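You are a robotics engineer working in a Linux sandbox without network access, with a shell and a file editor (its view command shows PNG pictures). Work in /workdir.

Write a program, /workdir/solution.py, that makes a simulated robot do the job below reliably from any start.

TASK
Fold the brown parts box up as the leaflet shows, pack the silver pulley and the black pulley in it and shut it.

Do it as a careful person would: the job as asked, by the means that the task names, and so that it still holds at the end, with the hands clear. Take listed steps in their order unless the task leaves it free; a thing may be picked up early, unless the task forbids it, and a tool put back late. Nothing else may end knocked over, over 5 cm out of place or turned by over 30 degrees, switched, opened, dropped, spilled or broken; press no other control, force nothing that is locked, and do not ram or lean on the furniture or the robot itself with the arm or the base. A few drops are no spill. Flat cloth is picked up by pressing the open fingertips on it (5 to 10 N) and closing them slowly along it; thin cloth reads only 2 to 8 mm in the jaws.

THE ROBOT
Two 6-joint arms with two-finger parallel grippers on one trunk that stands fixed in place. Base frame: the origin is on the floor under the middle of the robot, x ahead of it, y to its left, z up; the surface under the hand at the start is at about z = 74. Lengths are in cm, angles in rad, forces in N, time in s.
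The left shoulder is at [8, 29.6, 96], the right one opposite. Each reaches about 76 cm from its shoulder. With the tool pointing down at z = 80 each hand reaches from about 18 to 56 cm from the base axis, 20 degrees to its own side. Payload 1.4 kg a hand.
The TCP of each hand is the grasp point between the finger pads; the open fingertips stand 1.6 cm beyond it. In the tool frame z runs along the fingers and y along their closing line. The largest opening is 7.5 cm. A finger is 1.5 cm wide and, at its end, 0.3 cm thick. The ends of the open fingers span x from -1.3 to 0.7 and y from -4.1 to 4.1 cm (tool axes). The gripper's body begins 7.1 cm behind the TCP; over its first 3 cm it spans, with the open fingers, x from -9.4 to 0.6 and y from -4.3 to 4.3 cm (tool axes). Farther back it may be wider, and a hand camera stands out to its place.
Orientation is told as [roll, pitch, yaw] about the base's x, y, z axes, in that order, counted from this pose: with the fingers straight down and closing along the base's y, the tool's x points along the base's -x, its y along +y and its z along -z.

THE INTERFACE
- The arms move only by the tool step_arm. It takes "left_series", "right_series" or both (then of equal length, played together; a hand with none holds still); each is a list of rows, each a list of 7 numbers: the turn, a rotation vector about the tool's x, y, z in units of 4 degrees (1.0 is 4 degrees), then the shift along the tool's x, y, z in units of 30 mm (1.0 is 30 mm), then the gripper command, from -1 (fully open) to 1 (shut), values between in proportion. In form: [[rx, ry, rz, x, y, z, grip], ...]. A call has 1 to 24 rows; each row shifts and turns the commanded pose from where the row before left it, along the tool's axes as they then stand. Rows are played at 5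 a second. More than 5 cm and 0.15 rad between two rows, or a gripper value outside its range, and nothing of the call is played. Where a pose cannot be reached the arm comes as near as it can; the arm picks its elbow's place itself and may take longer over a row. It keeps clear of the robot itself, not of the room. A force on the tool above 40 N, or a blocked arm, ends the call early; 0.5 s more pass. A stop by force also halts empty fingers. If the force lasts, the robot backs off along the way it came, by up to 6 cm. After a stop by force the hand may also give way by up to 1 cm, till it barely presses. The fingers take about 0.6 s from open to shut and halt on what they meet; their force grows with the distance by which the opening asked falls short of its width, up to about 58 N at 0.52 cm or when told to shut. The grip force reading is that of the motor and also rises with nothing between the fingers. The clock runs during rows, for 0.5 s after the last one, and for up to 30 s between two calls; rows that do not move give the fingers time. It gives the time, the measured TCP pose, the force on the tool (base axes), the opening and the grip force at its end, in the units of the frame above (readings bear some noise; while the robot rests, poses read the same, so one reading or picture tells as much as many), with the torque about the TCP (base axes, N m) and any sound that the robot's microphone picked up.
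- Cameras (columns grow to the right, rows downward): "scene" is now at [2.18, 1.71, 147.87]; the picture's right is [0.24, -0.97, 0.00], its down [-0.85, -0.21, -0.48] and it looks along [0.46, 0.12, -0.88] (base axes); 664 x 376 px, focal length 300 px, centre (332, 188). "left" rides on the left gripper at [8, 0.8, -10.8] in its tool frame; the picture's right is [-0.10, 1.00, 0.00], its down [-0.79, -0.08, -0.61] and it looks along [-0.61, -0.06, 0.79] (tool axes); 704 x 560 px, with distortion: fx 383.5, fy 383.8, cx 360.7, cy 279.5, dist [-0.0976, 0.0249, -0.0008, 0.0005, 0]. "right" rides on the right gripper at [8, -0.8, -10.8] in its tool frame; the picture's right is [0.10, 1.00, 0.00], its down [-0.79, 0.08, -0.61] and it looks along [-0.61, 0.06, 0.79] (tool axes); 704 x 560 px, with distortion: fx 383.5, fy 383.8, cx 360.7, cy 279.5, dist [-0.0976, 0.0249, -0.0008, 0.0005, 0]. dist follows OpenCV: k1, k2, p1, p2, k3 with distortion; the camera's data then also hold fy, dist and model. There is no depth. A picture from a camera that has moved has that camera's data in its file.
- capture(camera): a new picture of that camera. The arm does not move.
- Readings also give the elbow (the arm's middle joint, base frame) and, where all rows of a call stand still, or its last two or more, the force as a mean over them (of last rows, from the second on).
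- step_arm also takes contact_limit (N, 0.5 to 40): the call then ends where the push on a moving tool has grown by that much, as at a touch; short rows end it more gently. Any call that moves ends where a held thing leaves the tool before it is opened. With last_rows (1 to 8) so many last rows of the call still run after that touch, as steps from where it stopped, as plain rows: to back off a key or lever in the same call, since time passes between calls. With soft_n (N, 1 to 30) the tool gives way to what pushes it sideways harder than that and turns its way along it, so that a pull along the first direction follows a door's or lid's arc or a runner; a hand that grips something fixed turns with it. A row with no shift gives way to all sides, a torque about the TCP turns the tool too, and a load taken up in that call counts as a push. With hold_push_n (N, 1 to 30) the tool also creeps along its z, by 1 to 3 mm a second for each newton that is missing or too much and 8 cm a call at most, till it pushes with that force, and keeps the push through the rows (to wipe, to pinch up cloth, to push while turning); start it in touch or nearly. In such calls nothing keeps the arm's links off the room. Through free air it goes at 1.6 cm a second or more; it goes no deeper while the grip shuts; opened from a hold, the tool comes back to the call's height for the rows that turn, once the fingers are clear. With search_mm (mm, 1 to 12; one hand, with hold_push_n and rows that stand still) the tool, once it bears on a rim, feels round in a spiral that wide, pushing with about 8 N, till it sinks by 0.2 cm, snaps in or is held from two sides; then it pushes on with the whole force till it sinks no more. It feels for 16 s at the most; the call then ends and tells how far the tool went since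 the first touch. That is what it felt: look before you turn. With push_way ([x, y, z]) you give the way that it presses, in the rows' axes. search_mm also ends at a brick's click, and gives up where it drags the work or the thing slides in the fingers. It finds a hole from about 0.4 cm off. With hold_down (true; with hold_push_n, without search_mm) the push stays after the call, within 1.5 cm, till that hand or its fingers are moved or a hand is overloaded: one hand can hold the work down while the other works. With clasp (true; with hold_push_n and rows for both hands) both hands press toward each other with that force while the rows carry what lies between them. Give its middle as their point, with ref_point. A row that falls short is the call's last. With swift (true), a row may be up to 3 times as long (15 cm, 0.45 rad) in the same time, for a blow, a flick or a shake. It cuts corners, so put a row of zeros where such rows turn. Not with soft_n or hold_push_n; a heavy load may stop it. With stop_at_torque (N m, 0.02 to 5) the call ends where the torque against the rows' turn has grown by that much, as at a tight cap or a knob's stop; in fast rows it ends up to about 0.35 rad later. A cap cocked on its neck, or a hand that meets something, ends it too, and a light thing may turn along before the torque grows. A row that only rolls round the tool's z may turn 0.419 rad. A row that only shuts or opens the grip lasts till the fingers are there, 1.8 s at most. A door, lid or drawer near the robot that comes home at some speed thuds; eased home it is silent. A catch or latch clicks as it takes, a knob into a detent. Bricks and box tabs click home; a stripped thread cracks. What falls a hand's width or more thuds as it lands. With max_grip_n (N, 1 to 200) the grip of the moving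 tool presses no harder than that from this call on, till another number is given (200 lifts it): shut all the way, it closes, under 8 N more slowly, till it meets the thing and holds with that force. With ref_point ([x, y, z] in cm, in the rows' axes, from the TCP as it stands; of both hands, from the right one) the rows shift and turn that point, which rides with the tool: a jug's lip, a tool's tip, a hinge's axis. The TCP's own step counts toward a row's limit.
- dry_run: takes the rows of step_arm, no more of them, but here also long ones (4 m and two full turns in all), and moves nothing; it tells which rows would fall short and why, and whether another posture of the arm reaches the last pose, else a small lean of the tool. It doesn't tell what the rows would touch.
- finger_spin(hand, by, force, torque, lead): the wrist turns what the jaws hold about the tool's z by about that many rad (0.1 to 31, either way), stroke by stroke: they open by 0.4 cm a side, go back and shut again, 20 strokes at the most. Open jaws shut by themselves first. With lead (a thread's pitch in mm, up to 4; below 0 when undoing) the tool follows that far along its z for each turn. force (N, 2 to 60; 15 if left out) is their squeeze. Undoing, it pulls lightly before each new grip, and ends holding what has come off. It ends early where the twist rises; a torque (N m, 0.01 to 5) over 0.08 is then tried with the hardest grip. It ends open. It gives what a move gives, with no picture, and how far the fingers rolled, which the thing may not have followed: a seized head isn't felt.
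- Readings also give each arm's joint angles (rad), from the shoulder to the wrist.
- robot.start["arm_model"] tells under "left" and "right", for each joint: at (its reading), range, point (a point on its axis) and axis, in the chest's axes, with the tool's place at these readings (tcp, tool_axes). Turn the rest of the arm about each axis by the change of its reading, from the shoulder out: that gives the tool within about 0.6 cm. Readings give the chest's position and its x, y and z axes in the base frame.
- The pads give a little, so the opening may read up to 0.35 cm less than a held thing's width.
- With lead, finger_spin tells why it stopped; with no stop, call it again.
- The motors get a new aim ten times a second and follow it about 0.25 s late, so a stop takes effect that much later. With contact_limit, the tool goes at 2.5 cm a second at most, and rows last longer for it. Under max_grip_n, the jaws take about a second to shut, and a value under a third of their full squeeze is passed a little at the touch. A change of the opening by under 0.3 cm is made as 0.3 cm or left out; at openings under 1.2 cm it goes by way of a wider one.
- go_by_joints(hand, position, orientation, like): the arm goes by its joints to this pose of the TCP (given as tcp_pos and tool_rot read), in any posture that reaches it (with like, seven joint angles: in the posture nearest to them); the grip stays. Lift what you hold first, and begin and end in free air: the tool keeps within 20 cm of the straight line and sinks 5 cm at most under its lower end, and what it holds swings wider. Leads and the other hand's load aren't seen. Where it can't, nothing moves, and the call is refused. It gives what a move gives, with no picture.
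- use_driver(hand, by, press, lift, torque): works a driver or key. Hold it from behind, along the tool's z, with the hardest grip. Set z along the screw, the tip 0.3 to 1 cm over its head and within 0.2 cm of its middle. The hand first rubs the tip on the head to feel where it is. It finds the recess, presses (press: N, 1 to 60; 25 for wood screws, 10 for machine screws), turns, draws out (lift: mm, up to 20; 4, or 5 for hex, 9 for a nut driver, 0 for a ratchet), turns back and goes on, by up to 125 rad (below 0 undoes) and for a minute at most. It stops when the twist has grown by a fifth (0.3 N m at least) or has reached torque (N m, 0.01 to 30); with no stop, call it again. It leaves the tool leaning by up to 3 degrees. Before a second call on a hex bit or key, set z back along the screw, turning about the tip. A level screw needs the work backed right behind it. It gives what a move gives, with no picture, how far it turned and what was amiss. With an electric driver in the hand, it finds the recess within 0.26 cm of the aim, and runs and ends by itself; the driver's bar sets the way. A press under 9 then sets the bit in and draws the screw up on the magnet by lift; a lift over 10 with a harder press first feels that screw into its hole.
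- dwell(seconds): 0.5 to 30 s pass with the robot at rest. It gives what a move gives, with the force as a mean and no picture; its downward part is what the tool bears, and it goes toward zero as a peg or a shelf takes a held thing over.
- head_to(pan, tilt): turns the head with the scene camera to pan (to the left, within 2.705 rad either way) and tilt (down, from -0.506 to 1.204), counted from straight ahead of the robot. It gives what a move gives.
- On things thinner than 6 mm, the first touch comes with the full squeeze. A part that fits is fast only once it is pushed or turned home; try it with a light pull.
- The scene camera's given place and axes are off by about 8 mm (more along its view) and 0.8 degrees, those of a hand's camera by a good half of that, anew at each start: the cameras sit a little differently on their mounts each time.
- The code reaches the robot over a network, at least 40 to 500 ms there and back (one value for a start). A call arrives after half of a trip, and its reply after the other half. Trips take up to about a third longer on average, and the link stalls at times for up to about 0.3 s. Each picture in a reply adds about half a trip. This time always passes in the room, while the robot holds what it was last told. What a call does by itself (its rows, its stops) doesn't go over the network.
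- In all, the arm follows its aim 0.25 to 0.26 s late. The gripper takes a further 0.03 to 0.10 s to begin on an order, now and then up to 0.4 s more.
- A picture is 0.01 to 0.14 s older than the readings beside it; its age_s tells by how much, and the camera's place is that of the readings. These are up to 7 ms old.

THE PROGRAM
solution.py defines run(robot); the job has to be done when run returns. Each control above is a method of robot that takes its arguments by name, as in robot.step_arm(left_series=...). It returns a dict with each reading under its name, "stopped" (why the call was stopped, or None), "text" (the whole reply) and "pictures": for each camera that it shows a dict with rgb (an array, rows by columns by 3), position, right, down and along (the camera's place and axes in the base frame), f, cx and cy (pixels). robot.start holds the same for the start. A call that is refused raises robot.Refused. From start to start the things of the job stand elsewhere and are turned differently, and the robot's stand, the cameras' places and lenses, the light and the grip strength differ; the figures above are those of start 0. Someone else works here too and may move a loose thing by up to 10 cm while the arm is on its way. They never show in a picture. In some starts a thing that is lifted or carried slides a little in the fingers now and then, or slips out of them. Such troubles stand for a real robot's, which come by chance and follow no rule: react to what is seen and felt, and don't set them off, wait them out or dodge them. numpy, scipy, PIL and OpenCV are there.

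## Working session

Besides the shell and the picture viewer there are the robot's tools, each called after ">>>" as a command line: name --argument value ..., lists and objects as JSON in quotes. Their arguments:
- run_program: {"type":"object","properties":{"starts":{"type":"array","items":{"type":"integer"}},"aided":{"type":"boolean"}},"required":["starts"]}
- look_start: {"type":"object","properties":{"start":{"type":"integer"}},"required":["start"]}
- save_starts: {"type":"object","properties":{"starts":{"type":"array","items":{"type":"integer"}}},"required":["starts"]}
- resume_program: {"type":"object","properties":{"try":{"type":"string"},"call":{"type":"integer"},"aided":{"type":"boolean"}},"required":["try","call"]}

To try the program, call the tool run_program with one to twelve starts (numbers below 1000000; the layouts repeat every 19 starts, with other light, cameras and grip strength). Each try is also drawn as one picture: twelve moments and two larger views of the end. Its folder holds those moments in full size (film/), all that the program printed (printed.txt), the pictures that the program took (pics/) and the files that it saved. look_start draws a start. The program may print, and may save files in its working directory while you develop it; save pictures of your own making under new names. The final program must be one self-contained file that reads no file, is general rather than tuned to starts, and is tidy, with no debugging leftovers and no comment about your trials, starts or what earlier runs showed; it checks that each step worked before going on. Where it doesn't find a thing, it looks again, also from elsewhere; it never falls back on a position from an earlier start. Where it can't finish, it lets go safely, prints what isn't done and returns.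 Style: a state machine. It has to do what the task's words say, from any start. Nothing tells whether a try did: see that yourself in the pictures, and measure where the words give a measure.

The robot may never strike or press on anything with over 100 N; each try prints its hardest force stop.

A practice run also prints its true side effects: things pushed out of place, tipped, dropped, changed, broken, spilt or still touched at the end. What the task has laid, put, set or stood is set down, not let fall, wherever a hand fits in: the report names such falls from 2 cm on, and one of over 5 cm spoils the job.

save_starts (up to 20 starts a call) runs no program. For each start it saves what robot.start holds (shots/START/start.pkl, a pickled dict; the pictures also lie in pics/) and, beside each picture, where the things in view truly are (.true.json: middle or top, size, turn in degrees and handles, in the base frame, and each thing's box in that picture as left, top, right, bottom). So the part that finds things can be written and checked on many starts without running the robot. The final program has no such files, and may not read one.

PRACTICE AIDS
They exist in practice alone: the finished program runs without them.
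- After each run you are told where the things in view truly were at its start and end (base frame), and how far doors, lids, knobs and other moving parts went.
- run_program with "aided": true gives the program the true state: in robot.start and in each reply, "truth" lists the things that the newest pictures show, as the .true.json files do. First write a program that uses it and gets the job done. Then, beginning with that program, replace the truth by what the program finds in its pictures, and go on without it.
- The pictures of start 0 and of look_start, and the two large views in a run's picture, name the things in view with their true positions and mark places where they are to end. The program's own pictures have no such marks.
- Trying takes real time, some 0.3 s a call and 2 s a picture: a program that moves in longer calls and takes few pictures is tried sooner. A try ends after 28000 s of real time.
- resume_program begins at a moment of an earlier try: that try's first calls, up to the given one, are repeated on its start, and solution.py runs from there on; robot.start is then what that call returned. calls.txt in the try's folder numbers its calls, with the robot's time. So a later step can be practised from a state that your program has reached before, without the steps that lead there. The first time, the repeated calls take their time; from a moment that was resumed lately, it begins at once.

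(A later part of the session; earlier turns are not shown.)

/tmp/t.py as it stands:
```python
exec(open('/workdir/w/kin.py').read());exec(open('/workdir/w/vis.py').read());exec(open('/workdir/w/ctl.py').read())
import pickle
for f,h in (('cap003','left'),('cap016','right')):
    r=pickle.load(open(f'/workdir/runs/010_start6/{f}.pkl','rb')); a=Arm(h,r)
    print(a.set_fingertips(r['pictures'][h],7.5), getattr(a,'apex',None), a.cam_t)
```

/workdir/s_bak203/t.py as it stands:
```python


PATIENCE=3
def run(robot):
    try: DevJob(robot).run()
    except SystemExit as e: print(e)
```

```bash
cd /workdir; ls s; wc s/*.py; cat s/t.py; cat s/h_fold.py
```

```text
a_kin.py
b_box.py
c_rig.py
d_eye.py
e_ways.py
f_base.py
g_ready.py
h_fold.py
j_lid.py
k_states.py
mk.sh
t.py
x_dev.py
   141   1013   6980 s/a_kin.py
    89    694   5091 s/b_box.py
   257   1678  13984 s/c_rig.py
   292   2407  18919 s/d_eye.py
   189   1675  11122 s/e_ways.py
   227   1599  13319 s/f_base.py
   198   1258  11107 s/g_ready.py
   285   2211  18442 s/h_fold.py
    90    675   5730 s/j_lid.py
   112    444   4425 s/k_states.py
    12     24    283 s/t.py
   108    572   7508 s/x_dev.py
  2000  14250 116910 total


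PATIENCE=1
class T(DevJob):
    def lock(s):
        s.verbose=2; QUIET[:]=['LBE','RBE']
        try: super().lock()
        finally: s.verbose=False
def run(robot):
    j=T(robot,'203_start23',515); j.limit=1300
    try: j.run('bend the hem')
    except SystemExit as e: print(e)
    # ---- folding

    def pinch_at(self, name):
        """The pinch that the arms take best, and which is unlike those that have just been tried in vain."""
        fold = FOLDS[name]
        kinds = list(product(SIGN, np.linspace(-fold.slack, fold.slack, 5), (0, 1), (-24, -12, -3, 4, 12, 22)))

        def penalty(hand, along, _, pitch):
            # A little under 0, the fingers stand on the corners of their pads.
            return 0.008 * abs(pitch + 3) + 0.02 * (pitch > 0) + sum(0.02 * (kind[0] == hand) * ((kind[1] == along) + (kind[3] == pitch)) for kind in self.tried)
        avoid = Shape(self.angles).rims(without=[name])
        self.tried.append(kinds[self.pick([(kind[0], Pinch(fold, *kind).keys(), penalty(*kind)) for kind in kinds], 'the ' + name, avoid, 0.09)])
        pinch = Pinch(fold, *self.tried[-1])
        self.note('pinch', name, pinch.hand, pinch.point, math.degrees(math.asin(pinch.R[2, 0])))
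        self.rig.park(OTHER[pinch.hand])
        return pinch

    def hover(self, hand, way, height=10, close_look=True):
        planned = self.box
        self.approach(hand, way, height)
        self.sense(hand if close_look else None)
        if apart(self.box, planned) > 2.5:
            raise Setback('the box has moved')

    def inspect(self, name):
        """Look along a panel from above, and find the angles of its crease and of those that it carries anew."""
        options = [(hand, [Pinch(FOLDS[name], hand, 0, flip, pitch).way(0, 6, lift=8)], 0.002 * abs(pitch)) for hand in SIGN for flip in (0, 1) for pitch in (-24, -12, 0, 12, 22)]
        hand, ways, _ = options[self.pick(options, 'the ' + name, self.obstacles(), 0)]
        self.rig.park(OTHER[hand])
        self.approach(hand, ways[0])
        self.sense(hand, [(crease, -50 if crease in EARS else -1, 112) for crease in NAMES if CARRIES[NAMES.index(name), NAMES.index(crease)]])

    def reach_out(self, name):
        """How far beyond its crease a panel reaches, with what it carries."""
        shape, fold = Shape(self.angles), FOLDS[name]
        carried = CARRIES[NAMES.index(name)][RIM_PANEL] & ~np.isin(RIM_PANEL, [NAMES.index(ear) for ear in EARS]) & (np.abs(RIM[:, 1] + 16.7) > 0.15)
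        return float(((shape.points()[carried, :2] - fold.point) @ fold.outward).max())

    def land(self, pinch, name, roll, wide, press):
        """Come down astride the panel and stand the inner finger on the card."""
        aside = pinch.out * np.clip(pinch.inset + self.reach_out(name) + 0.8 - wide, 0, 1.5)
        above = [pinch.way(-2.3, wide, lift=lift) for lift in (7, 1)]
        self.hover(pinch.hand, shifted(above[0], aside))
        self.steer(pinch.hand, [shifted(above[1], aside), pinch.way(-2.3, wide, lift=0.6, rows=2)], (1, 1, 0), 3, max_grip_n=200)
        self.move(pinch.hand, [pinch.way(-2.3, wide, 0, 2), pinch.way(roll, wide, press, 4)])

    def leave_pinch(self, pinch, name, roll, width, press, also=()):
        wide = min(OPEN, max(6.3, width + 1))
        self.move(pinch.hand, [pinch.way(roll, width + 0.3, press, jaws=min(OPEN, width + 1)), pinch.way(roll, wide, press * 0.8, 2),
                               pinch.way(roll, wide, 0, 5), pinch.way(roll * 0.8, wide, lift=3.5), pinch.way(0, wide, lift=7)], max_grip_n=200)
        self.sense(pinch.hand, [(name, -1, 112), *also])

    def bite(self, name):
        """Take a flat panel by its cut edge and roll the hand, far enough for the panel to stay off the mat."""
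        pinch, sprung = self.pinch_at(name), False
        hand, arm, length = pinch.hand, self.arms[pinch.hand], pinch.fold.length
        span, aside = min(7.4, length + 3.9), pinch.out * max(0, self.reach_out(name) - length - 0.2)
        pinch.inset = span - length - 0.9
        self.hover(hand, shifted(pinch.way(0, span, lift=7), aside))
        for gap in (0.9, 1.2, 0.6, 1.5, 0.8):
            pinch.inset, pinch.level = span - length - gap, pinch.level + 1.5 if sprung else 4
            self.steer(hand, [shifted(pinch.standing(0, span, lift=1.5), aside), pinch.standing(0, span, lift=1, rows=2)], tries=2, max_grip_n=200)
            self.move(hand, [pinch.standing(0, span, rows=3), pinch.standing(0, span, 24, rows=4)])
            arm.trim = arm.trim + Z * np.clip((arm.actual()[0] - arm.goal[0])[2], -0.6, 0.6)
            roll, held = 0, False
            if sprung or self.feel_edge(pinch, span, length + pinch.inset - 1.1):
                roll, held = self.pry(pinch, span - gap if sprung else arm.opening)
            self.note('held', name, gap, float(pinch.level), roll)
            width = min(OPEN, arm.opening + 1.2)
            self.move(hand, [pinch.standing(roll, width, 12, rows=4), pinch.standing(roll, width, rows=4), pinch.standing(roll * 0.8, width, lift=2)], max_grip_n=200)
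            if roll >= 21 and held:
                break
            sprung = roll >= 11
        self.move(hand, [pinch.way(0, span, lift=7)])
        self.sense(hand, [(name, -1, 50)])

    def feel_edge(self, pinch, span, narrow):
        """Lower the outer finger little by little till the closing jaws meet the edge. Then stand it on the mat,
        and roll back till the inner finger bears again. Tells whether the jaws hold the edge."""
        hand, arm = pinch.hand, self.arms[pinch.hand]
        for pinch.level in np.arange(1, -7, -1.3):
            self.move(hand, [pinch.standing(0, width, 24, rows=rows) for width, rows in ((span, 2), (narrow, 3), (narrow, 2))], max_grip_n=12)
            if arm.squeeze > 8 and arm.opening > narrow + 0.3:
                break
        else:
            return False
        width, caught = arm.opening, pinch.level
        self.box = Frame(self.box.R, self.box.out(pinch.out * ((self.box.into(arm.actual()[0]) - self.prying(pinch, 0, width, None, 0, 0).tip) @ pinch.out)))
        self.move(hand, [self.prying(pinch, 0, width, width + 0.35, 27, 0)], max_grip_n=200)
        for i, pinch.level in enumerate(np.arange(min(caught - 4, -6), caught, 0.8)):
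            narrow = width - 0.5 - 0.15 * min(i, 4)
            self.move(hand, [self.prying(pinch, 0, width, jaws, 29, 5) for jaws in (width + 0.35, narrow, narrow)], max_grip_n=22)
            self.note('catch', float(pinch.level), width, arm.opening, arm.squeeze)
            if arm.squeeze > 6:
                break
        return True

    def prying(self, pinch, roll, width, jaws, press, draw):
        """The inner finger pressed on the card and the edge on the outer fingertip, drawn inward as hard as the wrist bears."""
        arm, width = self.arms[pinch.hand], width + 0.1
        pinch.inset = width * cosd(roll) - math.sqrt(pinch.fold.length ** 2 - (width * sind(roll)) ** 2)
        ways = [pinch.standing(roll, width, press, pull, 3, jaws) for pull in range(draw, -1, -1)]
        return next((way for way in ways if np.abs(arm.give(arm.q, self.box.R @ way.push, self.box.R @ way.at))[3:].max() < 0.85 * MOST_GIVE[3]), ways[-1])

    def pry(self, pinch, width):
        """Roll the squeezing hand step by step, with pauses in which the crease sets. Tells how far the edge came along."""
        hand, arm, squeeze, reached = pinch.hand, self.arms[pinch.hand], 27, 0
        jaws = min(arm.width, width)
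        for roll in (1, 2, 4.5, 8, 11, 14, 17.5, 21, 24, 27) + (30, 33) * (pinch.fold.length > 4.2):
            before, jaws = min(width, arm.opening), jaws if min(width, arm.opening) > jaws + 0.45 else min(width, arm.opening) - 0.7
            squeeze = min(squeeze, np.interp(roll, (8, 14), (27, 13)))
            self.move(hand, [self.prying(pinch, roll, before, jaws, 29, 8 if roll < 20 else 4)], max_grip_n=float(squeeze))
            self.note('pry', roll, arm.opening - pinch.fold.length, arm.squeeze, arm.force[2], true_text(self.r))
            if roll > 2 and arm.squeeze < 3:
                return reached, False
            if roll > 1 and arm.opening < before - 0.25:
                squeeze = min(squeeze, max(arm.squeeze + 3, 16))
            reached = roll
            if roll >= 21 and arm.opening < pinch.fold.length + 0.8:
                break
            if roll == 11:
                self.rig.wait(5)
        self.rig.wait(8)
        return reached, True

    def lift(self, name, angle):
        """Bend up a panel that is too low to slide along a finger. Its edge sticks to the outer pad, and the jaws close
        faster than it comes, so that the slipping inner finger keeps up the squeeze."""
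        pinch, now, press = self.pinch_at(name), self.angles[name], 25
        hand, arm, reach, (out, height) = pinch.hand, self.arms[pinch.hand], self.reach_out(name), pinch.edge(now)
        pinch.inset = 6.9 - reach
        self.land(pinch, name, -1, OPEN, press)
        for roll in (-1, 3):
            self.move(hand, [pinch.way(roll, min(arm.opening, pinch.inset + out), press, rows, pinch.inset + out - 2) for rows in (4, 2)], max_grip_n=11)
        height, arm.width, ways = height + 0.25, arm.opening, []
        now, inset = pinch.holding(roll, arm.opening + 0.2, height), pinch.inset
        self.note('holding', now, pinch.inset, height)
        for share in np.linspace(0.08, 1, 12):
            pinch.inset = max(0.3, inset - 1.2 * share)
            roll, width = pinch.touching(now + share * (angle - now), height)
            ways.append(pinch.way(min(roll, ROLL), width - 0.2, press))
        self.move(hand, ways, max_grip_n=30)
        self.rig.wait(12)
        self.note('held', name, self.arms[hand].opening, self.arms[hand].squeeze)
        self.leave_pinch(pinch, name, min(roll, ROLL), width, press)

    def bend(self, name, angle):
        """Bend a steep panel over to that angle and hold it there, so that the crease sets."""
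        pinch, now, press = self.pinch_at(name), min(self.angles[name], 88), 25
        hand, reach, height = pinch.hand, max(self.reach_out(name), 0.3), pinch.edge(now)[1] - 0.4
        pinch.inset = np.clip(6.9 - reach, 0.9, 5.3)
        self.land(pinch, name, 3, min(OPEN, pinch.inset + reach + 1), press)
        short = pinch.fingertip_short()
        bears = pinch.fold.load and short < 1 and angle > 140
        steps = pinch.course(now, height, min(angle, 140) if bears or short >= 1 else angle)
        for stage in np.array_split(steps, 4):
            self.move(hand, [pinch.way(roll, width, press, 2) for roll, width in stage], max_grip_n=200)
        roll, width = steps[-1]
        if bears:
            self.move(hand, [pinch.bearing(140 + share * (angle - 140), short, roll * (1 - 0.8 * share), width + 0.5 * share, -pinch.fold.load * (Z + 0.2 * pinch.out), 3)
                             for share in (0.2, 0.4, 0.6, 0.8, 1, 1)])
        self.rig.wait(15)
        self.note('held', name, self.arms[hand].opening, self.arms[hand].squeeze)
        self.move(hand, [pinch.way(roll, width + 0.3, press, 10 if bears else 1)])
        ears = [ear for ear in EARS if bears and ear.startswith(name[:4])]
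        self.angles.update(dict.fromkeys(ears, -22))
        self.leave_pinch(pinch, name, roll, width, press, [(ear, -50, 5) for ear in ears])

    def crease(self, name, goal, most):
        """Work on a panel till it stays at the goal angle, bending it no farther than `most`."""
        for _ in range(10):
            before = self.angles[name]
            if before >= goal - 2.5 * min(len(self.tried), 3) * (before > 42):
                return self.tried.clear()
            if before < 9:
                self.bite(name)
            elif before < 42:
                self.lift(name, min(most, 85))
            else:
                self.bend(name, most)
            if self.angles[name] > before + 4:
                self.tried.clear()
            self.mark(name)
        raise Setback(f'the {name} does not stay up')

    def fold_ear(self, name, goal=150):
        """Sweep an ear round with the shut fingertips and hold it there. Its side wall is leant out before,
        so that the ear clears the floor, and is set upright again once both its ears are in."""
        side, start = name.split()[0] + ' side', min(self.angles[name], 60) - (25 if self.angles[name] < 20 else 35)
        last = all(self.angles[ear] > 60 for ear in EARS if ear != name and ear.startswith(name[:4]))
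        sweeps = [Sweep(name, hand, R, follow) for hand in SIGN for R, _ in upright_tools((0, 14, 25)) for follow in (0, 0.3, 0.6)]
        options = [(s.hand, [s.way(start, lift=6)] + [s.way(a) for a in (start, 20, 80, goal)], s.penalty()) for s in sweeps]
        i, (holder, hold) = self.pick_with_holder(options, [(x, y) for x in (-4, 4) for y in (-12, -4, 4, 14, 22)], 'the ' + name)
        sweep, hand, way = sweeps[i], sweeps[i].hand, sweeps[i].way
        self.note('ear', hand, holder, hold.tip, sweep.R[:, 2], sweep.R[:, 0], sweep.follow, options[i][2])
        self.rig.park(hand)
        self.hold_down(holder, hold, 12)
        self.hover(hand, way(start, lift=6))
        self.steer(hand, [sweep.at_side(120, 1, lift=3.5), sweep.at_side(120, 1, rows=4)], max_grip_n=200)
        self.steer(hand, [sweep.at_side(95, 1, rows=3)])
        self.move(hand, [sweep.at_side(66, 1, 0.7, rows=6), sweep.at_side(66, 1, 0.7, rows=2)])
        self.move(hand, [sweep.at_side(105, 1, rows=3), sweep.at_side(105, 1, lift=3.5), way(start, lift=5)])
        self.steer(hand, [way(start, rows=5)])
        for stage in np.array_split(np.linspace(start, goal, 30), 5):
            self.steer(hand, [way(a, 0.7) for a in stage], axes=(0.5, 0.5, 0.5))
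        self.move(hand, [way(goal, 0.7, rows=2)])
        self.rig.wait(10)
        self.note('held', name)
        self.move(hand, [way(a, height=1.2) for a in np.linspace(goal, 45, 10)] + [way(45, lift=5)])
        if last:
            self.steer(hand, [sweep.at_side(50, -1, lift=4), sweep.at_side(50, -1, rows=4)])
            self.steer(hand, [sweep.at_side(80, -1, rows=4)])
            self.move(hand, [sweep.at_side(98, -1, 2, rows=5), sweep.at_side(98, -1, 2, rows=4)])
            self.move(hand, [sweep.at_side(65, -1, rows=4), sweep.at_side(65, -1, lift=4), way(45, lift=6)])
        self.let_go(holder)
        self.angles[side] = 89 if last else 80
        self.sense(hand, [(name, -50, 115), (side, 65, 98)])

    def hem(self): return self.angles['wall top'] + self.angles['inner wall']

    def plan_lock(self):
        """A clamp for the front wall, and how the other hand holds the box down."""
        clamps = [Clamp(hand, yaw, pitch, x) for hand in SIGN for yaw in (0, 180) for pitch in (-30, -20, -10, 0, 12, 24) for x in (-5, -2.5, 0, 2.5, 5)]
        pressing = self.worth(self.rate([(c.hand, [c.way(90, lean, 1, back=-4) for lean in (0, -22)], 0.0) for c in clamps])[0], 0.0)
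        options = [(c.hand, [c.before(5), c.way(90, 50, 5), c.way(90, 0, 1)], max(0, COMFORT - worth) + 0.002 * abs(c.x)) for c, worth in zip(clamps, pressing)]
        holds = self.holds([(0, y) for y in (0, 3.5, 11, 15)])
        worth, choice = self.best_pair(options, holds, (), Shape(self.angles).rims())
        return worth, choice and (clamps[choice[0]], holds[choice[1]][1][1])

    def raise_front(self, clamp):
        hand = clamp.hand
        self.hover(hand, clamp.before(5))
        self.steer(hand, [clamp.before(1.5, 4)], max_grip_n=200)
        self.steer(hand, [clamp.before(0, 3)])
        self.move(hand, [clamp.way(25, 50, OPEN, rows=5, height=3)])
        for stage in np.array_split(np.linspace(35, 100, 15), 5):
            self.steer(hand, [clamp.way(a, max(0, 80 - a), OPEN, heading(a + 90) * min(4, (a - 25) / 5)) for a in stage])
        self.steer(hand, [clamp.way(100, lean, OPEN, Y * 6, height=2.9) for lean in (10, 20, 30, 40, 45)])
        self.steer(hand, [clamp.on_hem(max(62, self.hem() - 30), Y * 6, 8)])

    def roll_hem(self, clamp):
        """Close the jaws on the front wall and the hem. Where the tabs catch on the floor, the inner finger draws them up."""
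        hand, arm, hem = clamp.hand, self.arms[clamp.hand], self.hem()
        for stage in np.array_split(np.linspace(min(hem, 120), 146, 15), 5):
            self.steer(hand, [clamp.on_hem(a, Y * 5 - Z * 3) for a in stage], axes=(1, 0.3, 0.6), max_grip_n=15)
            if arm.opening > arm.width + 1.2:
                raise Setback('the hem does not go over the ears')
        for lean, squeeze in ((0, 20), (9, 30), (14, 42), (18, 52)):
            self.move(hand, [clamp.shut(lean, Y * 2, 1.3, arm.opening), clamp.shut(0, Y * 2 - Z * 3, 1.3, arm.opening - 0.3)], max_grip_n=squeeze)
            if arm.opening < 1.15:
                break
        else:
            raise Setback('the inner wall does not come up to the ears')

    def press_hem(self, clamp):
        """Lean the squeezing jaws inward, so that the inner finger draws the hem down. Tells whether its tabs clicked home."""
        clicks = self.rig.clicks
        for lean, squeeze, press in ((-18, 26, 20), (-22, 34, 25), (-22, 46, 28)):
            self.move(clamp.hand, [clamp.shut(0, Y * 2 - Z * press / 2)], max_grip_n=10)
            self.move(clamp.hand, [clamp.shut(0, Y * 2 - Z * press / 2), clamp.shut(lean / 2, Y * 2 - Z * press), clamp.shut(lean, Y * 2 - Z * press)], max_grip_n=squeeze)
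            if self.rig.clicks >= clicks + 2:
                return True
        return False

    def lock(self):
        """Stand the front wall up and roll the hem down over the ears, while the other hand holds the box; then press the tabs home."""
        clamp, hold = self.choose(self.plan_lock, 'the front wall', 0.08)
        hand, holder, arm = clamp.hand, OTHER[clamp.hand], self.arms[clamp.hand]
        self.note('clamp', hand, clamp.x, clamp.R[:, 0], hold.tip, hold.R[:, 0])
        self.rig.park(hand)
        self.hold_down(holder, hold, 22)
        self.raise_front(clamp)
        self.mark('upright')
        self.roll_hem(clamp)
        self.let_go(holder)
        self.rig.park(holder)
        self.mark('clamped')
        locked = self.press_hem(clamp)
        self.move(hand, [clamp.shut(-10, -Z * 5)._replace(width=arm.opening + 2)], max_grip_n=200)
        self.move(hand, [clamp.way(90, 0, arm.opening + 0.5, rows=3), clamp.way(90, 0, arm.opening + 1, back=7)])
        self.angles.update(dict.fromkeys(('front wall', 'wall top', 'inner wall', 'left front ear', 'right front ear', 'left side', 'right side'), 90))
        if not locked:
            self.angles.update({'front wall': 60, 'wall top': 55, 'inner wall': 65})
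            raise Setback('the tabs have not clicked home')
        self.sense(hand)
```

```bash
cd /workdir; sed -n '/^class Clamp/,/^class Sweep/p' s/e_ways.py; sed -n '/^FOLDS/,/^class Pinch/p' s/e_ways.py; cat s/k_states.py
```

```text
class Clamp:
    """One finger behind the front wall, the other over the hem that it carries."""
    HEIGHT = 2.5

    def __init__(self, hand, yaw, pitch, x): self.hand, self.R, self.x = hand, tool(yaw, pitch), x

    def way(self, wall, lean, width, push=NONE, rows=1, back=0.0, height=HEIGHT):
        """The outer fingertip that high up on the front wall."""
        Q, outer = about(X, lean), FOOT + X * self.x + height * heading(wall) + CARD / 2 * heading(wall - 90)
        return Way(outer + Q @ vec(0, width / 2, back + tip_drop(self.R, 0) / 2), Q @ self.R, width, push, rows)

    def before(self, back=0.0, rows=1):
        """The outer fingertip just over the mat, outside the front wall."""
        return self.way(12, 50, OPEN, rows=rows, back=back, height=5.8)

    def shut(self, lean=0, push=NONE, height=2.1, width=1): return self.way(90, lean, width, push, 5, height=height)._replace(width=0)

    def on_hem(self, hem, push=NONE, rows=1):
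        """The front wall upright, and the hem bent by that angle."""
        inner = ridge(90, min(hem, 90)) + np.interp(hem, (100, 145), (2.3, 3.3)) * heading(90 + hem) + CARD / 2 * heading(hem)
        span, lean = inner[1] - FOOT[1] + CARD / 2, max(0, math.degrees(math.atan2(inner[2] - CARD / 2 - self.HEIGHT, inner[1] - FOOT[1] + CARD / 2)))
        Q, width = about(X, lean), span / cosd(lean)
        return Way(inner + X * self.x + Q @ vec(0, -width / 2, tip_drop(self.R, 0) / 2), Q @ self.R, width, push, rows)


def finger_corners(R, depth):
    """Corners of the shut fingers that far behind their end, from the middle of their end."""
    return np.array([[x * (0.7 + 0.8 * depth * (x < 0)), y * (0.3 + 0.2 * depth), -depth] for x in (-1, 1) for y in (-1, 1)]) @ R.T


class Sweep:
FOLDS = {'right side': Fold((9.15, 0), (1, 0), 3.92, 4, 23), 'left side': Fold((-9.15, 0), (-1, 0), 3.92, 4, 23),
         'wall top': Fold((0, -12.07), (0, -1), 4.4, 2.2), 'front wall': Fold((0, -8.16), (0, -1), 4, 2),
         'right wing': Fold((8.68, 20.8), (1, 0), 3.14, 2.5), 'left wing': Fold((-8.68, 20.8), (-1, 0), 3.14, 2.5),
         'flap': Fold((0, 27.34), (0, 1), 3.16, 3)}
EARS = {'right front ear': (1, -1), 'right back ear': (1, 1), 'left back ear': (-1, 1), 'left front ear': (-1, -1)}


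FOOT = vec(0, -8.16, CARD / 2)      # the front wall's crease


def heading(angle): return vec(0, -cosd(angle), sind(angle))
def ridge(wall, top): return FOOT + 3.91 * heading(wall) + BRIDGE * heading(wall + top)


class Clamp:
    """One finger behind the front wall, the other over the hem that it carries."""
    HEIGHT = 2.5

    def __init__(self, hand, yaw, pitch, x): self.hand, self.R, self.x = hand, tool(yaw, pitch), x

    def way(self, wall, lean, width, push=NONE, rows=1, back=0.0, height=HEIGHT):
        """The outer fingertip that high up on the front wall."""
        Q, outer = about(X, lean), FOOT + X * self.x + height * heading(wall) + CARD / 2 * heading(wall - 90)
        return Way(outer + Q @ vec(0, width / 2, back + tip_drop(self.R, 0) / 2), Q @ self.R, width, push, rows)

    def before(self, back=0.0, rows=1):
        """The outer fingertip just over the mat, outside the front wall."""
        return self.way(12, 50, OPEN, rows=rows, back=back, height=5.8)

    def shut(self, lean=0, push=NONE, height=2.1, width=1): return self.way(90, lean, width, push, 5, height=height)._replace(width=0)

    def on_hem(self, hem, push=NONE, rows=1):
        """The front wall upright, and the hem bent by that angle."""
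        inner = ridge(90, min(hem, 90)) + np.interp(hem, (100, 145), (2.3, 3.3)) * heading(90 + hem) + CARD / 2 * heading(hem)
        span, lean = inner[1] - FOOT[1] + CARD / 2, max(0, math.degrees(math.atan2(inner[2] - CARD / 2 - self.HEIGHT, inner[1] - FOOT[1] + CARD / 2)))
        Q, width = about(X, lean), span / cosd(lean)
        return Way(inner + X * self.x + Q @ vec(0, -width / 2, tip_drop(self.R, 0) / 2), Q @ self.R, width, push, rows)


def finger_corners(R, depth):
    """Corners of the shut fingers that far behind their end, from the middle of their end."""
    return np.array([[x * (0.7 + 0.8 * depth * (x < 0)), y * (0.3 + 0.2 * depth), -depth] for x in (-1, 1) for y in (-1, 1)]) @ R.T


class Sweep:
    """Shut fingertips against the outer face of an ear. An ear that is pushed by its upper edge jams on the floor,
    so the tips lead, start low and lift it over the first part of its way."""

    def __init__(self, name, hand, R, follow):
        (self.sx, self.sy), self.hand, self.R, self.follow = EARS[name], hand, R, follow
        self.up, self.inward = self.side_axes(80)

    def side_axes(self, side): return vec(self.sx * cosd(side), 0, sind(side)), vec(-self.sx * sind(side), 0, cosd(side))

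    def at_side(self, side, face, push=0.0, lift=0.0, rows=1):
        """Fingertips on the inner (1) or outer (-1) face of the ear's side wall, with the wall at that angle."""
        up, inward = self.side_axes(side)
        reach = (np.r_[finger_corners(self.R, 0), finger_corners(self.R, 1.2)] @ inward * -face).max()
        return Way(vec(self.sx * 9.15, self.sy * 5.5, CARD / 2 + lift) + up * 2.6 + inward * face * (reach + CARD / 2), self.R, 0.0, -inward * face * push, rows)

    def touch(self, angle, height):
        """Fingertips, tool axes, the ear's normal, and how much farther the fingers stand out at its upper edge than at their end."""
        along, normal = cosd(angle) * self.sy * Y + sind(angle) * self.inward, cosd(angle) * self.inward - sind(angle) * self.sy * Y
        R = rot_z(math.radians(self.sx * self.sy * self.follow * max(angle, 0))) @ self.R
        corners = np.r_[finger_corners(R, 0), finger_corners(R, 3.9 - height)]
        reach = corners @ normal
        lever = np.average(corners @ along, weights=np.exp(4 * reach))
        tip = vec(self.sx * 9.15, self.sy * 7.82, 0) + self.up * height + along * (3.4 - lever) - normal * (reach.max() + CARD / 2)
        return tip, R, normal, reach[4:].max() - reach[:4].max()

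    def way(self, angle, push=0.0, lift=0.0, rows=1, height=None):
        tip, R, normal, _ = self.touch(angle, height or np.interp(angle, (-25, 45, 105, 150), (1, 1.7, 2.1, 1.6)))
        return Way(tip + Z * lift, R, 0.0, normal * push, rows)

    def penalty(self): return sum(weight * max(0, self.touch(angle, 1.5)[3] + 0.15) for angle, weight in ((10, 0.15), (40, 0.08), (85, 0.08), (130, 0.03)))


def lid_frame(swing, crease):
    """The lid's frame when it has swung that far from the mat. Its own crease stays as it is till the back wall stands."""
    back = np.clip(swing - crease, 0, 90)
    return Shape({**FLAT, 'back wall': back, 'lid': swing - back}).frame('lid')


class Pusher(namedtuple('Pusher', 'hand yaw slant x crease')):
    """Shut fingertips behind the box."""

    def on_lid(self, swing, off=0.0):
        R, lid = about(X, -np.interp(swing, (80, 125), (self.slant, 45))) @ tool(self.yaw), lid_frame(swing, self.crease)
        reach = (np.r_[finger_corners(R, 0), finger_corners(R, 3)] @ lid.R[:, 2]).max()
        return Way(lid.out(vec(self.x, np.interp(swing, (25, 100, HANDOVER), (24, 25, 17.5)), -CARD / 2 - reach - off)), R, 0.0)

    def on_wall(self, x, off=NONE, push=0.0, rows=1):
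        R = about(X, -25) @ tool(self.yaw)
        return Way(vec(x, 8.16 + CARD / 2 - finger_corners(R, 0)[:, 1].min(), 2.4) + off, R, 0.0, -Y * push, rows)


class Guide(namedtuple('Guide', 'hand yaw pitch x')):
    """Open fingers, the rear one on the lid and the front one before the flap."""
    LEAN = 16

    def way(self, swing, ahead=0.0, lift=0.0, roll=LEAN, pull=0.0, press=0.0, rows=1):
        lid, Q, R = lid_frame(swing, 0), about(X, 180 + roll), tool(self.yaw, self.pitch)
        rear = vec(self.x, 27.5 - OPEN / cosd(self.LEAN) + ahead, -CARD / 2 - tip_drop(R, 0))
        return Way(lid.out(rear - Q @ Y * OPEN / 2) + Z * lift, lid.R @ Q @ R, OPEN, lid.R @ vec(0, -pull, press), rows)


def grip_offset(R):
    """Where the fingertips are from the middle of the underside of a pulley that they hold."""
    return 0.9 * R[:, 2] * [1, 1, 0] + Z * (GRIP_HEIGHT + tip_drop(R, 0) / 2)


def upright_tools(leans=(0, 14, 27)):
    """Tool axes all round, upright and leaning every way, with the lean of each."""
    return [(about(rot_z(math.radians(way)) @ X, lean) @ tool(yaw), lean) for yaw in range(0, 360, 30)
            for lean in leans for way in range(0, 360 if lean else 1, 45)]


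    # ---- the states

    def learn_hands(self):
        self.calibrate_scene()
        for hand in SIGN:
            self.calibrate(hand, 9)

    def centre(self):
        self.home = self.best_place(8)
        self.note('home', self.home.p, self.home.yaw, self.rig.bench.leaflet.p, self.rig.bench.leaflet.yaw)
        self.slide_to(self.home)
        self.calibrate_scene()
        for hand in SIGN:
            self.calibrate(hand, 4)

    def raise_sides(self):
        for name in ('right side', 'left side'):
            self.crease(name, 85, 155)

    def fold_ears(self):
        for name in EARS:
            self.repeat(lambda: self.fold_ear(name), lambda: self.angles[name] > 76, f'the {name} does not stay in')
            self.mark(name)

    def bend_hem(self):
        self.crease('wall top', 66, 135)

    def close_front(self):
        self.crease('front wall', 20, 85)
        self.repeat(self.lock, lambda: self.angles['front wall'] > 82, 'the front wall does not lock')

    def fold_lid_panels(self):
        self.crease('flap', 48, 105)
        for name in ('left wing', 'right wing'):
            self.crease(name, 84, 165)
            self.bend(name, 165)
            self.tried.clear()

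    def stand_back_wall(self):
        if self.lid_is_flat():
            self.home = self.best_place(3)
            self.slide_to(self.home)
        self.repeat(self.raise_back, lambda: self.swing() > 18, 'the back wall does not stay up')

    def shut(self):
        self.repeat(self.close_lid, lambda: self.swing() > 168, 'the lid does not stay shut')

    def repeat(self, step, done, trouble):
        for _ in range(3):
            if not done():
                step()
        if not done():
            raise Setback(trouble)

    def withdraw(self):
        """Set down what is held, and draw both hands back from whatever they touch."""
        with suppress(Setback):
            if self.load:
                self.check_load()
                tip, R = self.arms[self.load].actual()
                self.set_down(Way(self.box.into(vec(*tip[:2], TABLE + grip_offset(R)[2])), self.box.R.T @ R))
        self.load = None
        for hand in sorted(SIGN, key=lambda hand: self.arms[hand].width == OPEN):
            if self.arms[hand].actual()[0][2] < TABLE + 22:
                with suppress(Setback):
                    self.rig.retreat(hand)
        self.rig.rest()

    def take_stock(self, state, panels):
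        if self.rig.bench:
            self.sense(None, LID_CREASES if state in ('raise the back wall', 'shut the lid') else [])
        for name in panels:
            self.inspect(name)

    def run(self, state='survey'):
        setbacks = 0
        while state and setbacks <= PATIENCE:
            step, panels, after = STATES[state]
            try:
                if setbacks:
                    self.withdraw()
                    self.take_stock(state, panels)
                step(self)
                state, setbacks, self.tried = after, 0, []
                self.mark(f'> {state}')
            except Setback as setback:
                print(f'{state}: {setback}')
                setbacks += 1
                self.mark('setback')
        with suppress(Setback):
            self.withdraw()
        print('not done: ' + ', '.join(list(STATES)[list(STATES).index(state):]) if state else 'the pulleys are packed and the box is shut')


SIDES = ['left side', 'right side']
LID_CREASES = [('back wall', 0, 95), ('lid', -10, 95)]
LID_PANELS = ['flap', 'left wing', 'right wing']
# name: what is done, the panels that are looked at anew after a setback, the next state
STATES = {
    'survey': (Job.survey, [], 'learn the hands'),
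    'learn the hands': (Job.learn_hands, [], 'clear the pulleys away'),
    'clear the pulleys away': (Job.clear_away, [], 'centre the blank'),
    'centre the blank': (Job.centre, [], 'raise the sides'),
    'raise the sides': (Job.raise_sides, SIDES, 'fold the ears'),
    'fold the ears': (Job.fold_ears, SIDES, 'bend the hem'),
    'bend the hem': (Job.bend_hem, ['wall top'], 'close the front'),
    'close the front': (Job.close_front, ['front wall'], 'fold the flap and wings'),
    'fold the flap and wings': (Job.fold_lid_panels, LID_PANELS, 'raise the back wall'),
    'raise the back wall': (Job.stand_back_wall, [], 'pack the pulleys'),
    'pack the pulleys': (Job.pack, [], 'shut the lid'),
    'shut the lid': (Job.shut, [], None),
}
```

```bash
cd /workdir; grep -n "MARK upright" -B32 -A40 runs/205_start23/log.txt | cut -c1-230
```

```text
(no output)
```

```bash
cd /workdir; ls runs | tail -8; ls runs/205*; grep -n "MARK\|mark" runs/205_start23/log.txt | cut -c1-200; sed -n '1,200p' s/x_dev.py | cut -c1-260
```

```text
202_start24
203_start23
203_start26
203_start31
203_start36
204_start23
205_start23
206_start23
calls.txt
film
film.png
log.txt
pics
printed.txt
sense_519.pkl
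sense_544.pkl
sense_547.pkl
sense_556.pkl
sense_559.pkl
sense_570.pkl
sense_573.pkl
sense_583.pkl
sense_586.pkl
sense_598.pkl
sense_601.pkl
sense_615.pkl
sense_618.pkl
sense_642.pkl
sense_645.pkl
sense_655.pkl
sense_662.pkl
solution.py
states2.pkl
18:MARK 544 wall top t=1477 LS=86 RS=89 LFE=88 RFE=93 LBE=85 RBE=88 WT=11 B(39.7,0.7,74.2,12.0,0)
24:MARK 556 wall top t=1527 LS=86 RS=89 LFE=88 RFE=92 LBE=84 RBE=88 WT=21 B(39.6,1.0,74.2,13.0,0)
30:MARK 570 wall top t=1581 LS=86 RS=89 LFE=88 RFE=92 LBE=84 RBE=87 WT=33 B(39.6,1.2,74.2,12.0,0)
36:MARK 583 wall top t=1632 LS=86 RS=89 LFE=88 RFE=92 LBE=84 RBE=87 WT=60 B(39.8,0.3,74.2,13.0,0)
41:MARK 598 wall top t=1678 LS=86 RS=89 LFE=88 RFE=92 LBE=84 RBE=87 WT=74 B(39.8,0.6,74.2,12.0,0)
46:MARK 615 wall top t=1730 LS=86 RS=89 LFE=88 RFE=92 LBE=84 RBE=87 WT=86 B(39.8,0.5,74.2,12.0,0)
47:MARK 615 > close the front t=1730 LS=86 RS=89 LFE=88 RFE=92 LBE=84 RBE=87 WT=86 B(39.8,0.5,74.2,12.0,0)
65:MARK 642 front wall t=1790 LS=86 RS=89 LFE=88 RFE=92 LBE=84 RBE=87 FW=13 WT=86 B(39.7,0.8,74.2,12.0,0)
71:MARK 655 front wall t=1842 LS=86 RS=89 LFE=88 RFE=92 LBE=84 RBE=87 FW=36 WT=86 B(39.7,0.8,74.2,12.0,0)
76:MARK 672 upright t=1883 LS=88 LFE=88 RFE=92 FW=77 WT=92 IW=2 BW=4 B(39.7,0.8,74.7,12.0,4)
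88:MARK 682 setback t=1903 LS=91 LFE=90 RFE=90 FW=88 WT=98 IW=58 B(39.8,0.9,74.1,12.0,0)
import pickle, glob, copy
np.set_printoptions(precision=2,suppress=True,linewidth=200)
SHORT={'left side':'LS','right side':'RS','left front ear':'LFE','right front ear':'RFE','left back ear':'LBE','right back ear':'RBE','front wall':'FW','wall top':'WT','inner wall':'IW','back wall':'BW','lid':'LID','left wing':'LW','right wing':'RW','flap':'FL
QUIET=[]
_print=print
def print(*a,**k):
    if OFFLINE: _print(*a,**k)
    else:
        with open('log.txt','a') as f: _print(*a,file=f,**k)
OFFLINE='OFFLINE' in globals()
STD=('clock','left_','right_','chest','head pan','left joints','right joints','stops so far')
def notes(r): return ' | '.join(l for l in r['text'].split('\n') if not l.startswith(STD))
def true_state(r):
    A={}; box=None; P={}
    for t in r.get('truth') or []:
        n=t['name']; m=n[16:].replace('lid ','') if n[16:]!='lid' else 'lid'
        if n=='brown parts box': box=(*t['centre'],t['yaw'],t['tilt'])
        elif m in SHORT: A[m]=t['now']
        elif 'pulley' in n: P[n.split()[0]]=t['centre']
    return box,A,P
def true_frame(r):
    T={t['name']:t for t in r['truth']}; a=[];b=[]
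    for n,k,v in (('','centre',(0,0)),(' left side','pivot',(-9.15,0)),(' right side','pivot',(9.15,0)),(' front wall','pivot',(0,-8.16)),(' back wall','pivot',(0,8.16))):
        n='brown parts box'+n
        if n in T: a.append(complex(*v)); b.append(complex(*T[n][k][:2]))
    if len(a)<2: return None
    a=np.array(a);b=np.array(b); z=np.sum((b-b.mean())*np.conj(a-a.mean())); z/=abs(z); c=b.mean()-z*a.mean()
    return Frame.on_table(c.real,c.imag,math.degrees(np.angle(z)))
def true_text(r):
    box,A,P=true_state(r)
    return ' '.join(f'{SHORT[k]}={A[k]:.0f}' for k in SHORT if k in A and abs(A[k])>1.5 and SHORT[k] not in QUIET)+' B'+str(box).replace(' ','')
class DevJob(Job):
    verbose=False; snap=False; limit=1900
    def __init__(s,robot,run=None,k=0):
        super().__init__(robot); s.k=k; s.r=robot.start; s.states={}; call=s.rig.call
        def logged(name,**kw):
            try: r=call(name,**kw)
            finally: s.k+=1
            s.r={**s.r,**r}
            if name!='capture' and notes(r) and name!='go_by_joints': print('   NOTE',s.k,notes(r)[:250],*[(a.q,inverse(h,*a.aim)[0],a.push) for h,a in s.arms.items() if h+'_series' in kw and ('reach' in r['text'] or 'blocked' in r['text'])])
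            if name=='step_arm':
                for h in SIGN:
                    F=np.array(r[h+'_ft_force'])
                    if s.arms[h].lag()>0.045: print('   LAG',s.k,h,'%.3f'%s.arms[h].lag(),F.round(0),s.arms[h].push.round(0))
                    if np.linalg.norm(F)>34: print('   force',s.k,h,F.round(0),s.arms[h].push.round(0))
            if s.k>s.limit: raise SystemExit('too many calls')
            if s.verbose and name=="step_arm": s.show(*[h for h in SIGN if h+"_series" in kw and s.box.into(s.arms[h].goal[0])[2]<5.9 and not (h=='left' and s.verbose==2)])
            if s.snap and name=="step_arm":
                for h in SIGN:
                    if h+"_series" in kw and s.box.into(s.arms[h].goal[0])[2]<2.5:
                        k=s.k; cv2.imwrite(f'snap_{k:04d}.png',logged('capture',camera=h)['pictures'][h]['rgb'][...,::-1])
            return r
        s.rig.call=logged
        if run: s.restore(run,k)
    def show(s,*hands):
        for h in hands:
            a=s.arms[h]; tip,R=a.actual()
            print(' ',s.k,h[0],'to',s.box.into(a.goal[0]),'err',(tip-a.goal[0])@s.box.R,(np.degrees(rotvec(R@a.goal[1].T))@s.box.R).round(1),'w%.1f/%.1f g%.1f'%(a.opening,a.width,a.squeeze),'F',(np.array(s.r[h+'_ft_force'])@s.box.R).round(0),true_text(s.r).rep
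    def mark(s,label=''):
        if hasattr(s,'stop') and s.stop in label: s.limit=s.k
        s.states[s.k]=copy.deepcopy(plain(({h:dict(a.__dict__) for h,a in s.arms.items()},{k:v for k,v in s.__dict__.items() if k not in('rig','arms','r','states','k','verbose','raw','tA','tB')},s.rig.bench)))
        pickle.dump(s.states,open('states2.pkl','wb')); print('MARK',s.k,label,'t=%.0f'%s.r['clock'],true_text(s.r))
    def restore(s,run,k):
        A,D,s.rig.bench=unplain(pickle.load(open(glob.glob(f'/workdir/runs/{run}*/states2.pkl')[0],'rb')))[k]; s.__dict__.update(D)
        if s.home is not None and not isinstance(s.home,Frame): s.home=Frame.on_table(*s.home)
        for h in A: s.arms[h].__dict__.update({'trim':NONE,**A[h]})
    def note(s,*a): print(s.k,*[round(float(v),2) if isinstance(v,float) else v for v in a],true_text(s.r) if a[0]=='held' else '')
    trust=False
    def view(s,camera):
        v=super().view(camera); s.raw.append(dict(cam=camera,pic=dict(s.r['pictures'][camera]),eye=v.camera)); s.tA.update(true_state(s.r)[1]); s.tB=true_frame(s.r) or s.tB
        return v
    raw=[]; tA={}; tB=None
    def sense(s,hand=None,changed=()):
        s.raw=[]; s.tA={}; before=(s.box,dict(s.angles))
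        try: views=super().sense(hand,changed)
        finally: pickle.dump(plain(dict(raw=s.raw,before=before,changed=changed,box=s.tB,angles=s.tA)),open(f'sense_{s.k:03d}.pkl','wb'))
        bad={k:(s.angles[k],v) for k,v in s.tA.items() if abs(s.angles[k]-v)>3.5}
        if 'wall top' in s.tA and 'inner wall' in s.tA and abs(s.hem()-s.tA['wall top']-s.tA['inner wall'])>4: bad.update({k:(s.angles[k],s.tA[k]) for k in('wall top','inner wall')})
        sh=Shape(s.angles); ag=[v.agreement(sh)[0] for v in views]
        bad={k:v for k,v in bad.items() if abs(v[0]-v[1])>(5 if k in [c[0] for c in changed] else 12)}
        if bad or changed or s.verbose or ag[0].mean()<0.25: print('  see',s.k,hand,(s.tB.into(s.box.p) if s.tB else None),' '.join('%d/%.2f'%(len(a),a.mean()) for a in ag if len(a)),*[f'{SHORT[n]}={s.angles[n]:.0f}' for n,_,_ in changed],*[f'BAD {SHORT[k]} {a
        if s.trust:
            if 'wall top' in s.tA and 'inner wall' in s.tA and abs(s.angles['wall top']-s.tA['wall top'])>7: s.angles.update({k:s.tA[k] for k in('wall top','inner wall')}); bad.pop('wall top',0); bad.pop('inner wall',0)
            for k,(a,b) in bad.items():
                if abs(a-b)>7: s.angles[k]=b
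        return views
    def drag(s,goal):
        super().drag(goal); s.mark('dragged')
    def truth(s):
        s.rig.call('capture',camera='scene'); s.box=true_frame(s.r) or s.box; s.angles.update(true_state(s.r)[1])
    def calibrate(s,hand,height):
        super().calibrate(hand,height); s.note('  true box',s.tB and s.tB.into(s.box.p),s.tB and s.box.yaw-s.tB.yaw)
    def set_scene(s):
        s.scene=None; s.truth(); v=s.view('scene'); v.play=vec(.015,.015,.06,1.5,1.5,1); fit_box([v],s.angles,dict.fromkeys(s.angles,0.01),(24,12,6,3,2))
        s.scene=Frame(s.box.R@v.box.R.T@v.camera.R,s.box.out(v.box.into(v.camera.p)))
def plain(o):
    if isinstance(o,Bench): return ('@nt','mkbench',[plain(o.__dict__)])
    if isinstance(o,tuple) and hasattr(o,'_fields'): return ('@nt',type(o).__name__,[plain(v) for v in o])
    if isinstance(o,dict): return {k:plain(v) for k,v in o.items()}
    if isinstance(o,(list,tuple)): return type(o)(plain(v) for v in o)
    return o
def unplain(o):
    if isinstance(o,tuple) and len(o)==3 and isinstance(o[0],str) and o[0]=='@nt': return globals()[o[1]](*[unplain(v) for v in o[2]])
    if isinstance(o,dict): return {k:unplain(v) for k,v in o.items()}
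    if isinstance(o,(list,tuple)): return type(o)(unplain(v) for v in o)
    return o
def mkbench(d):
    b=Bench.__new__(Bench); b.__dict__.update(d); return b
```

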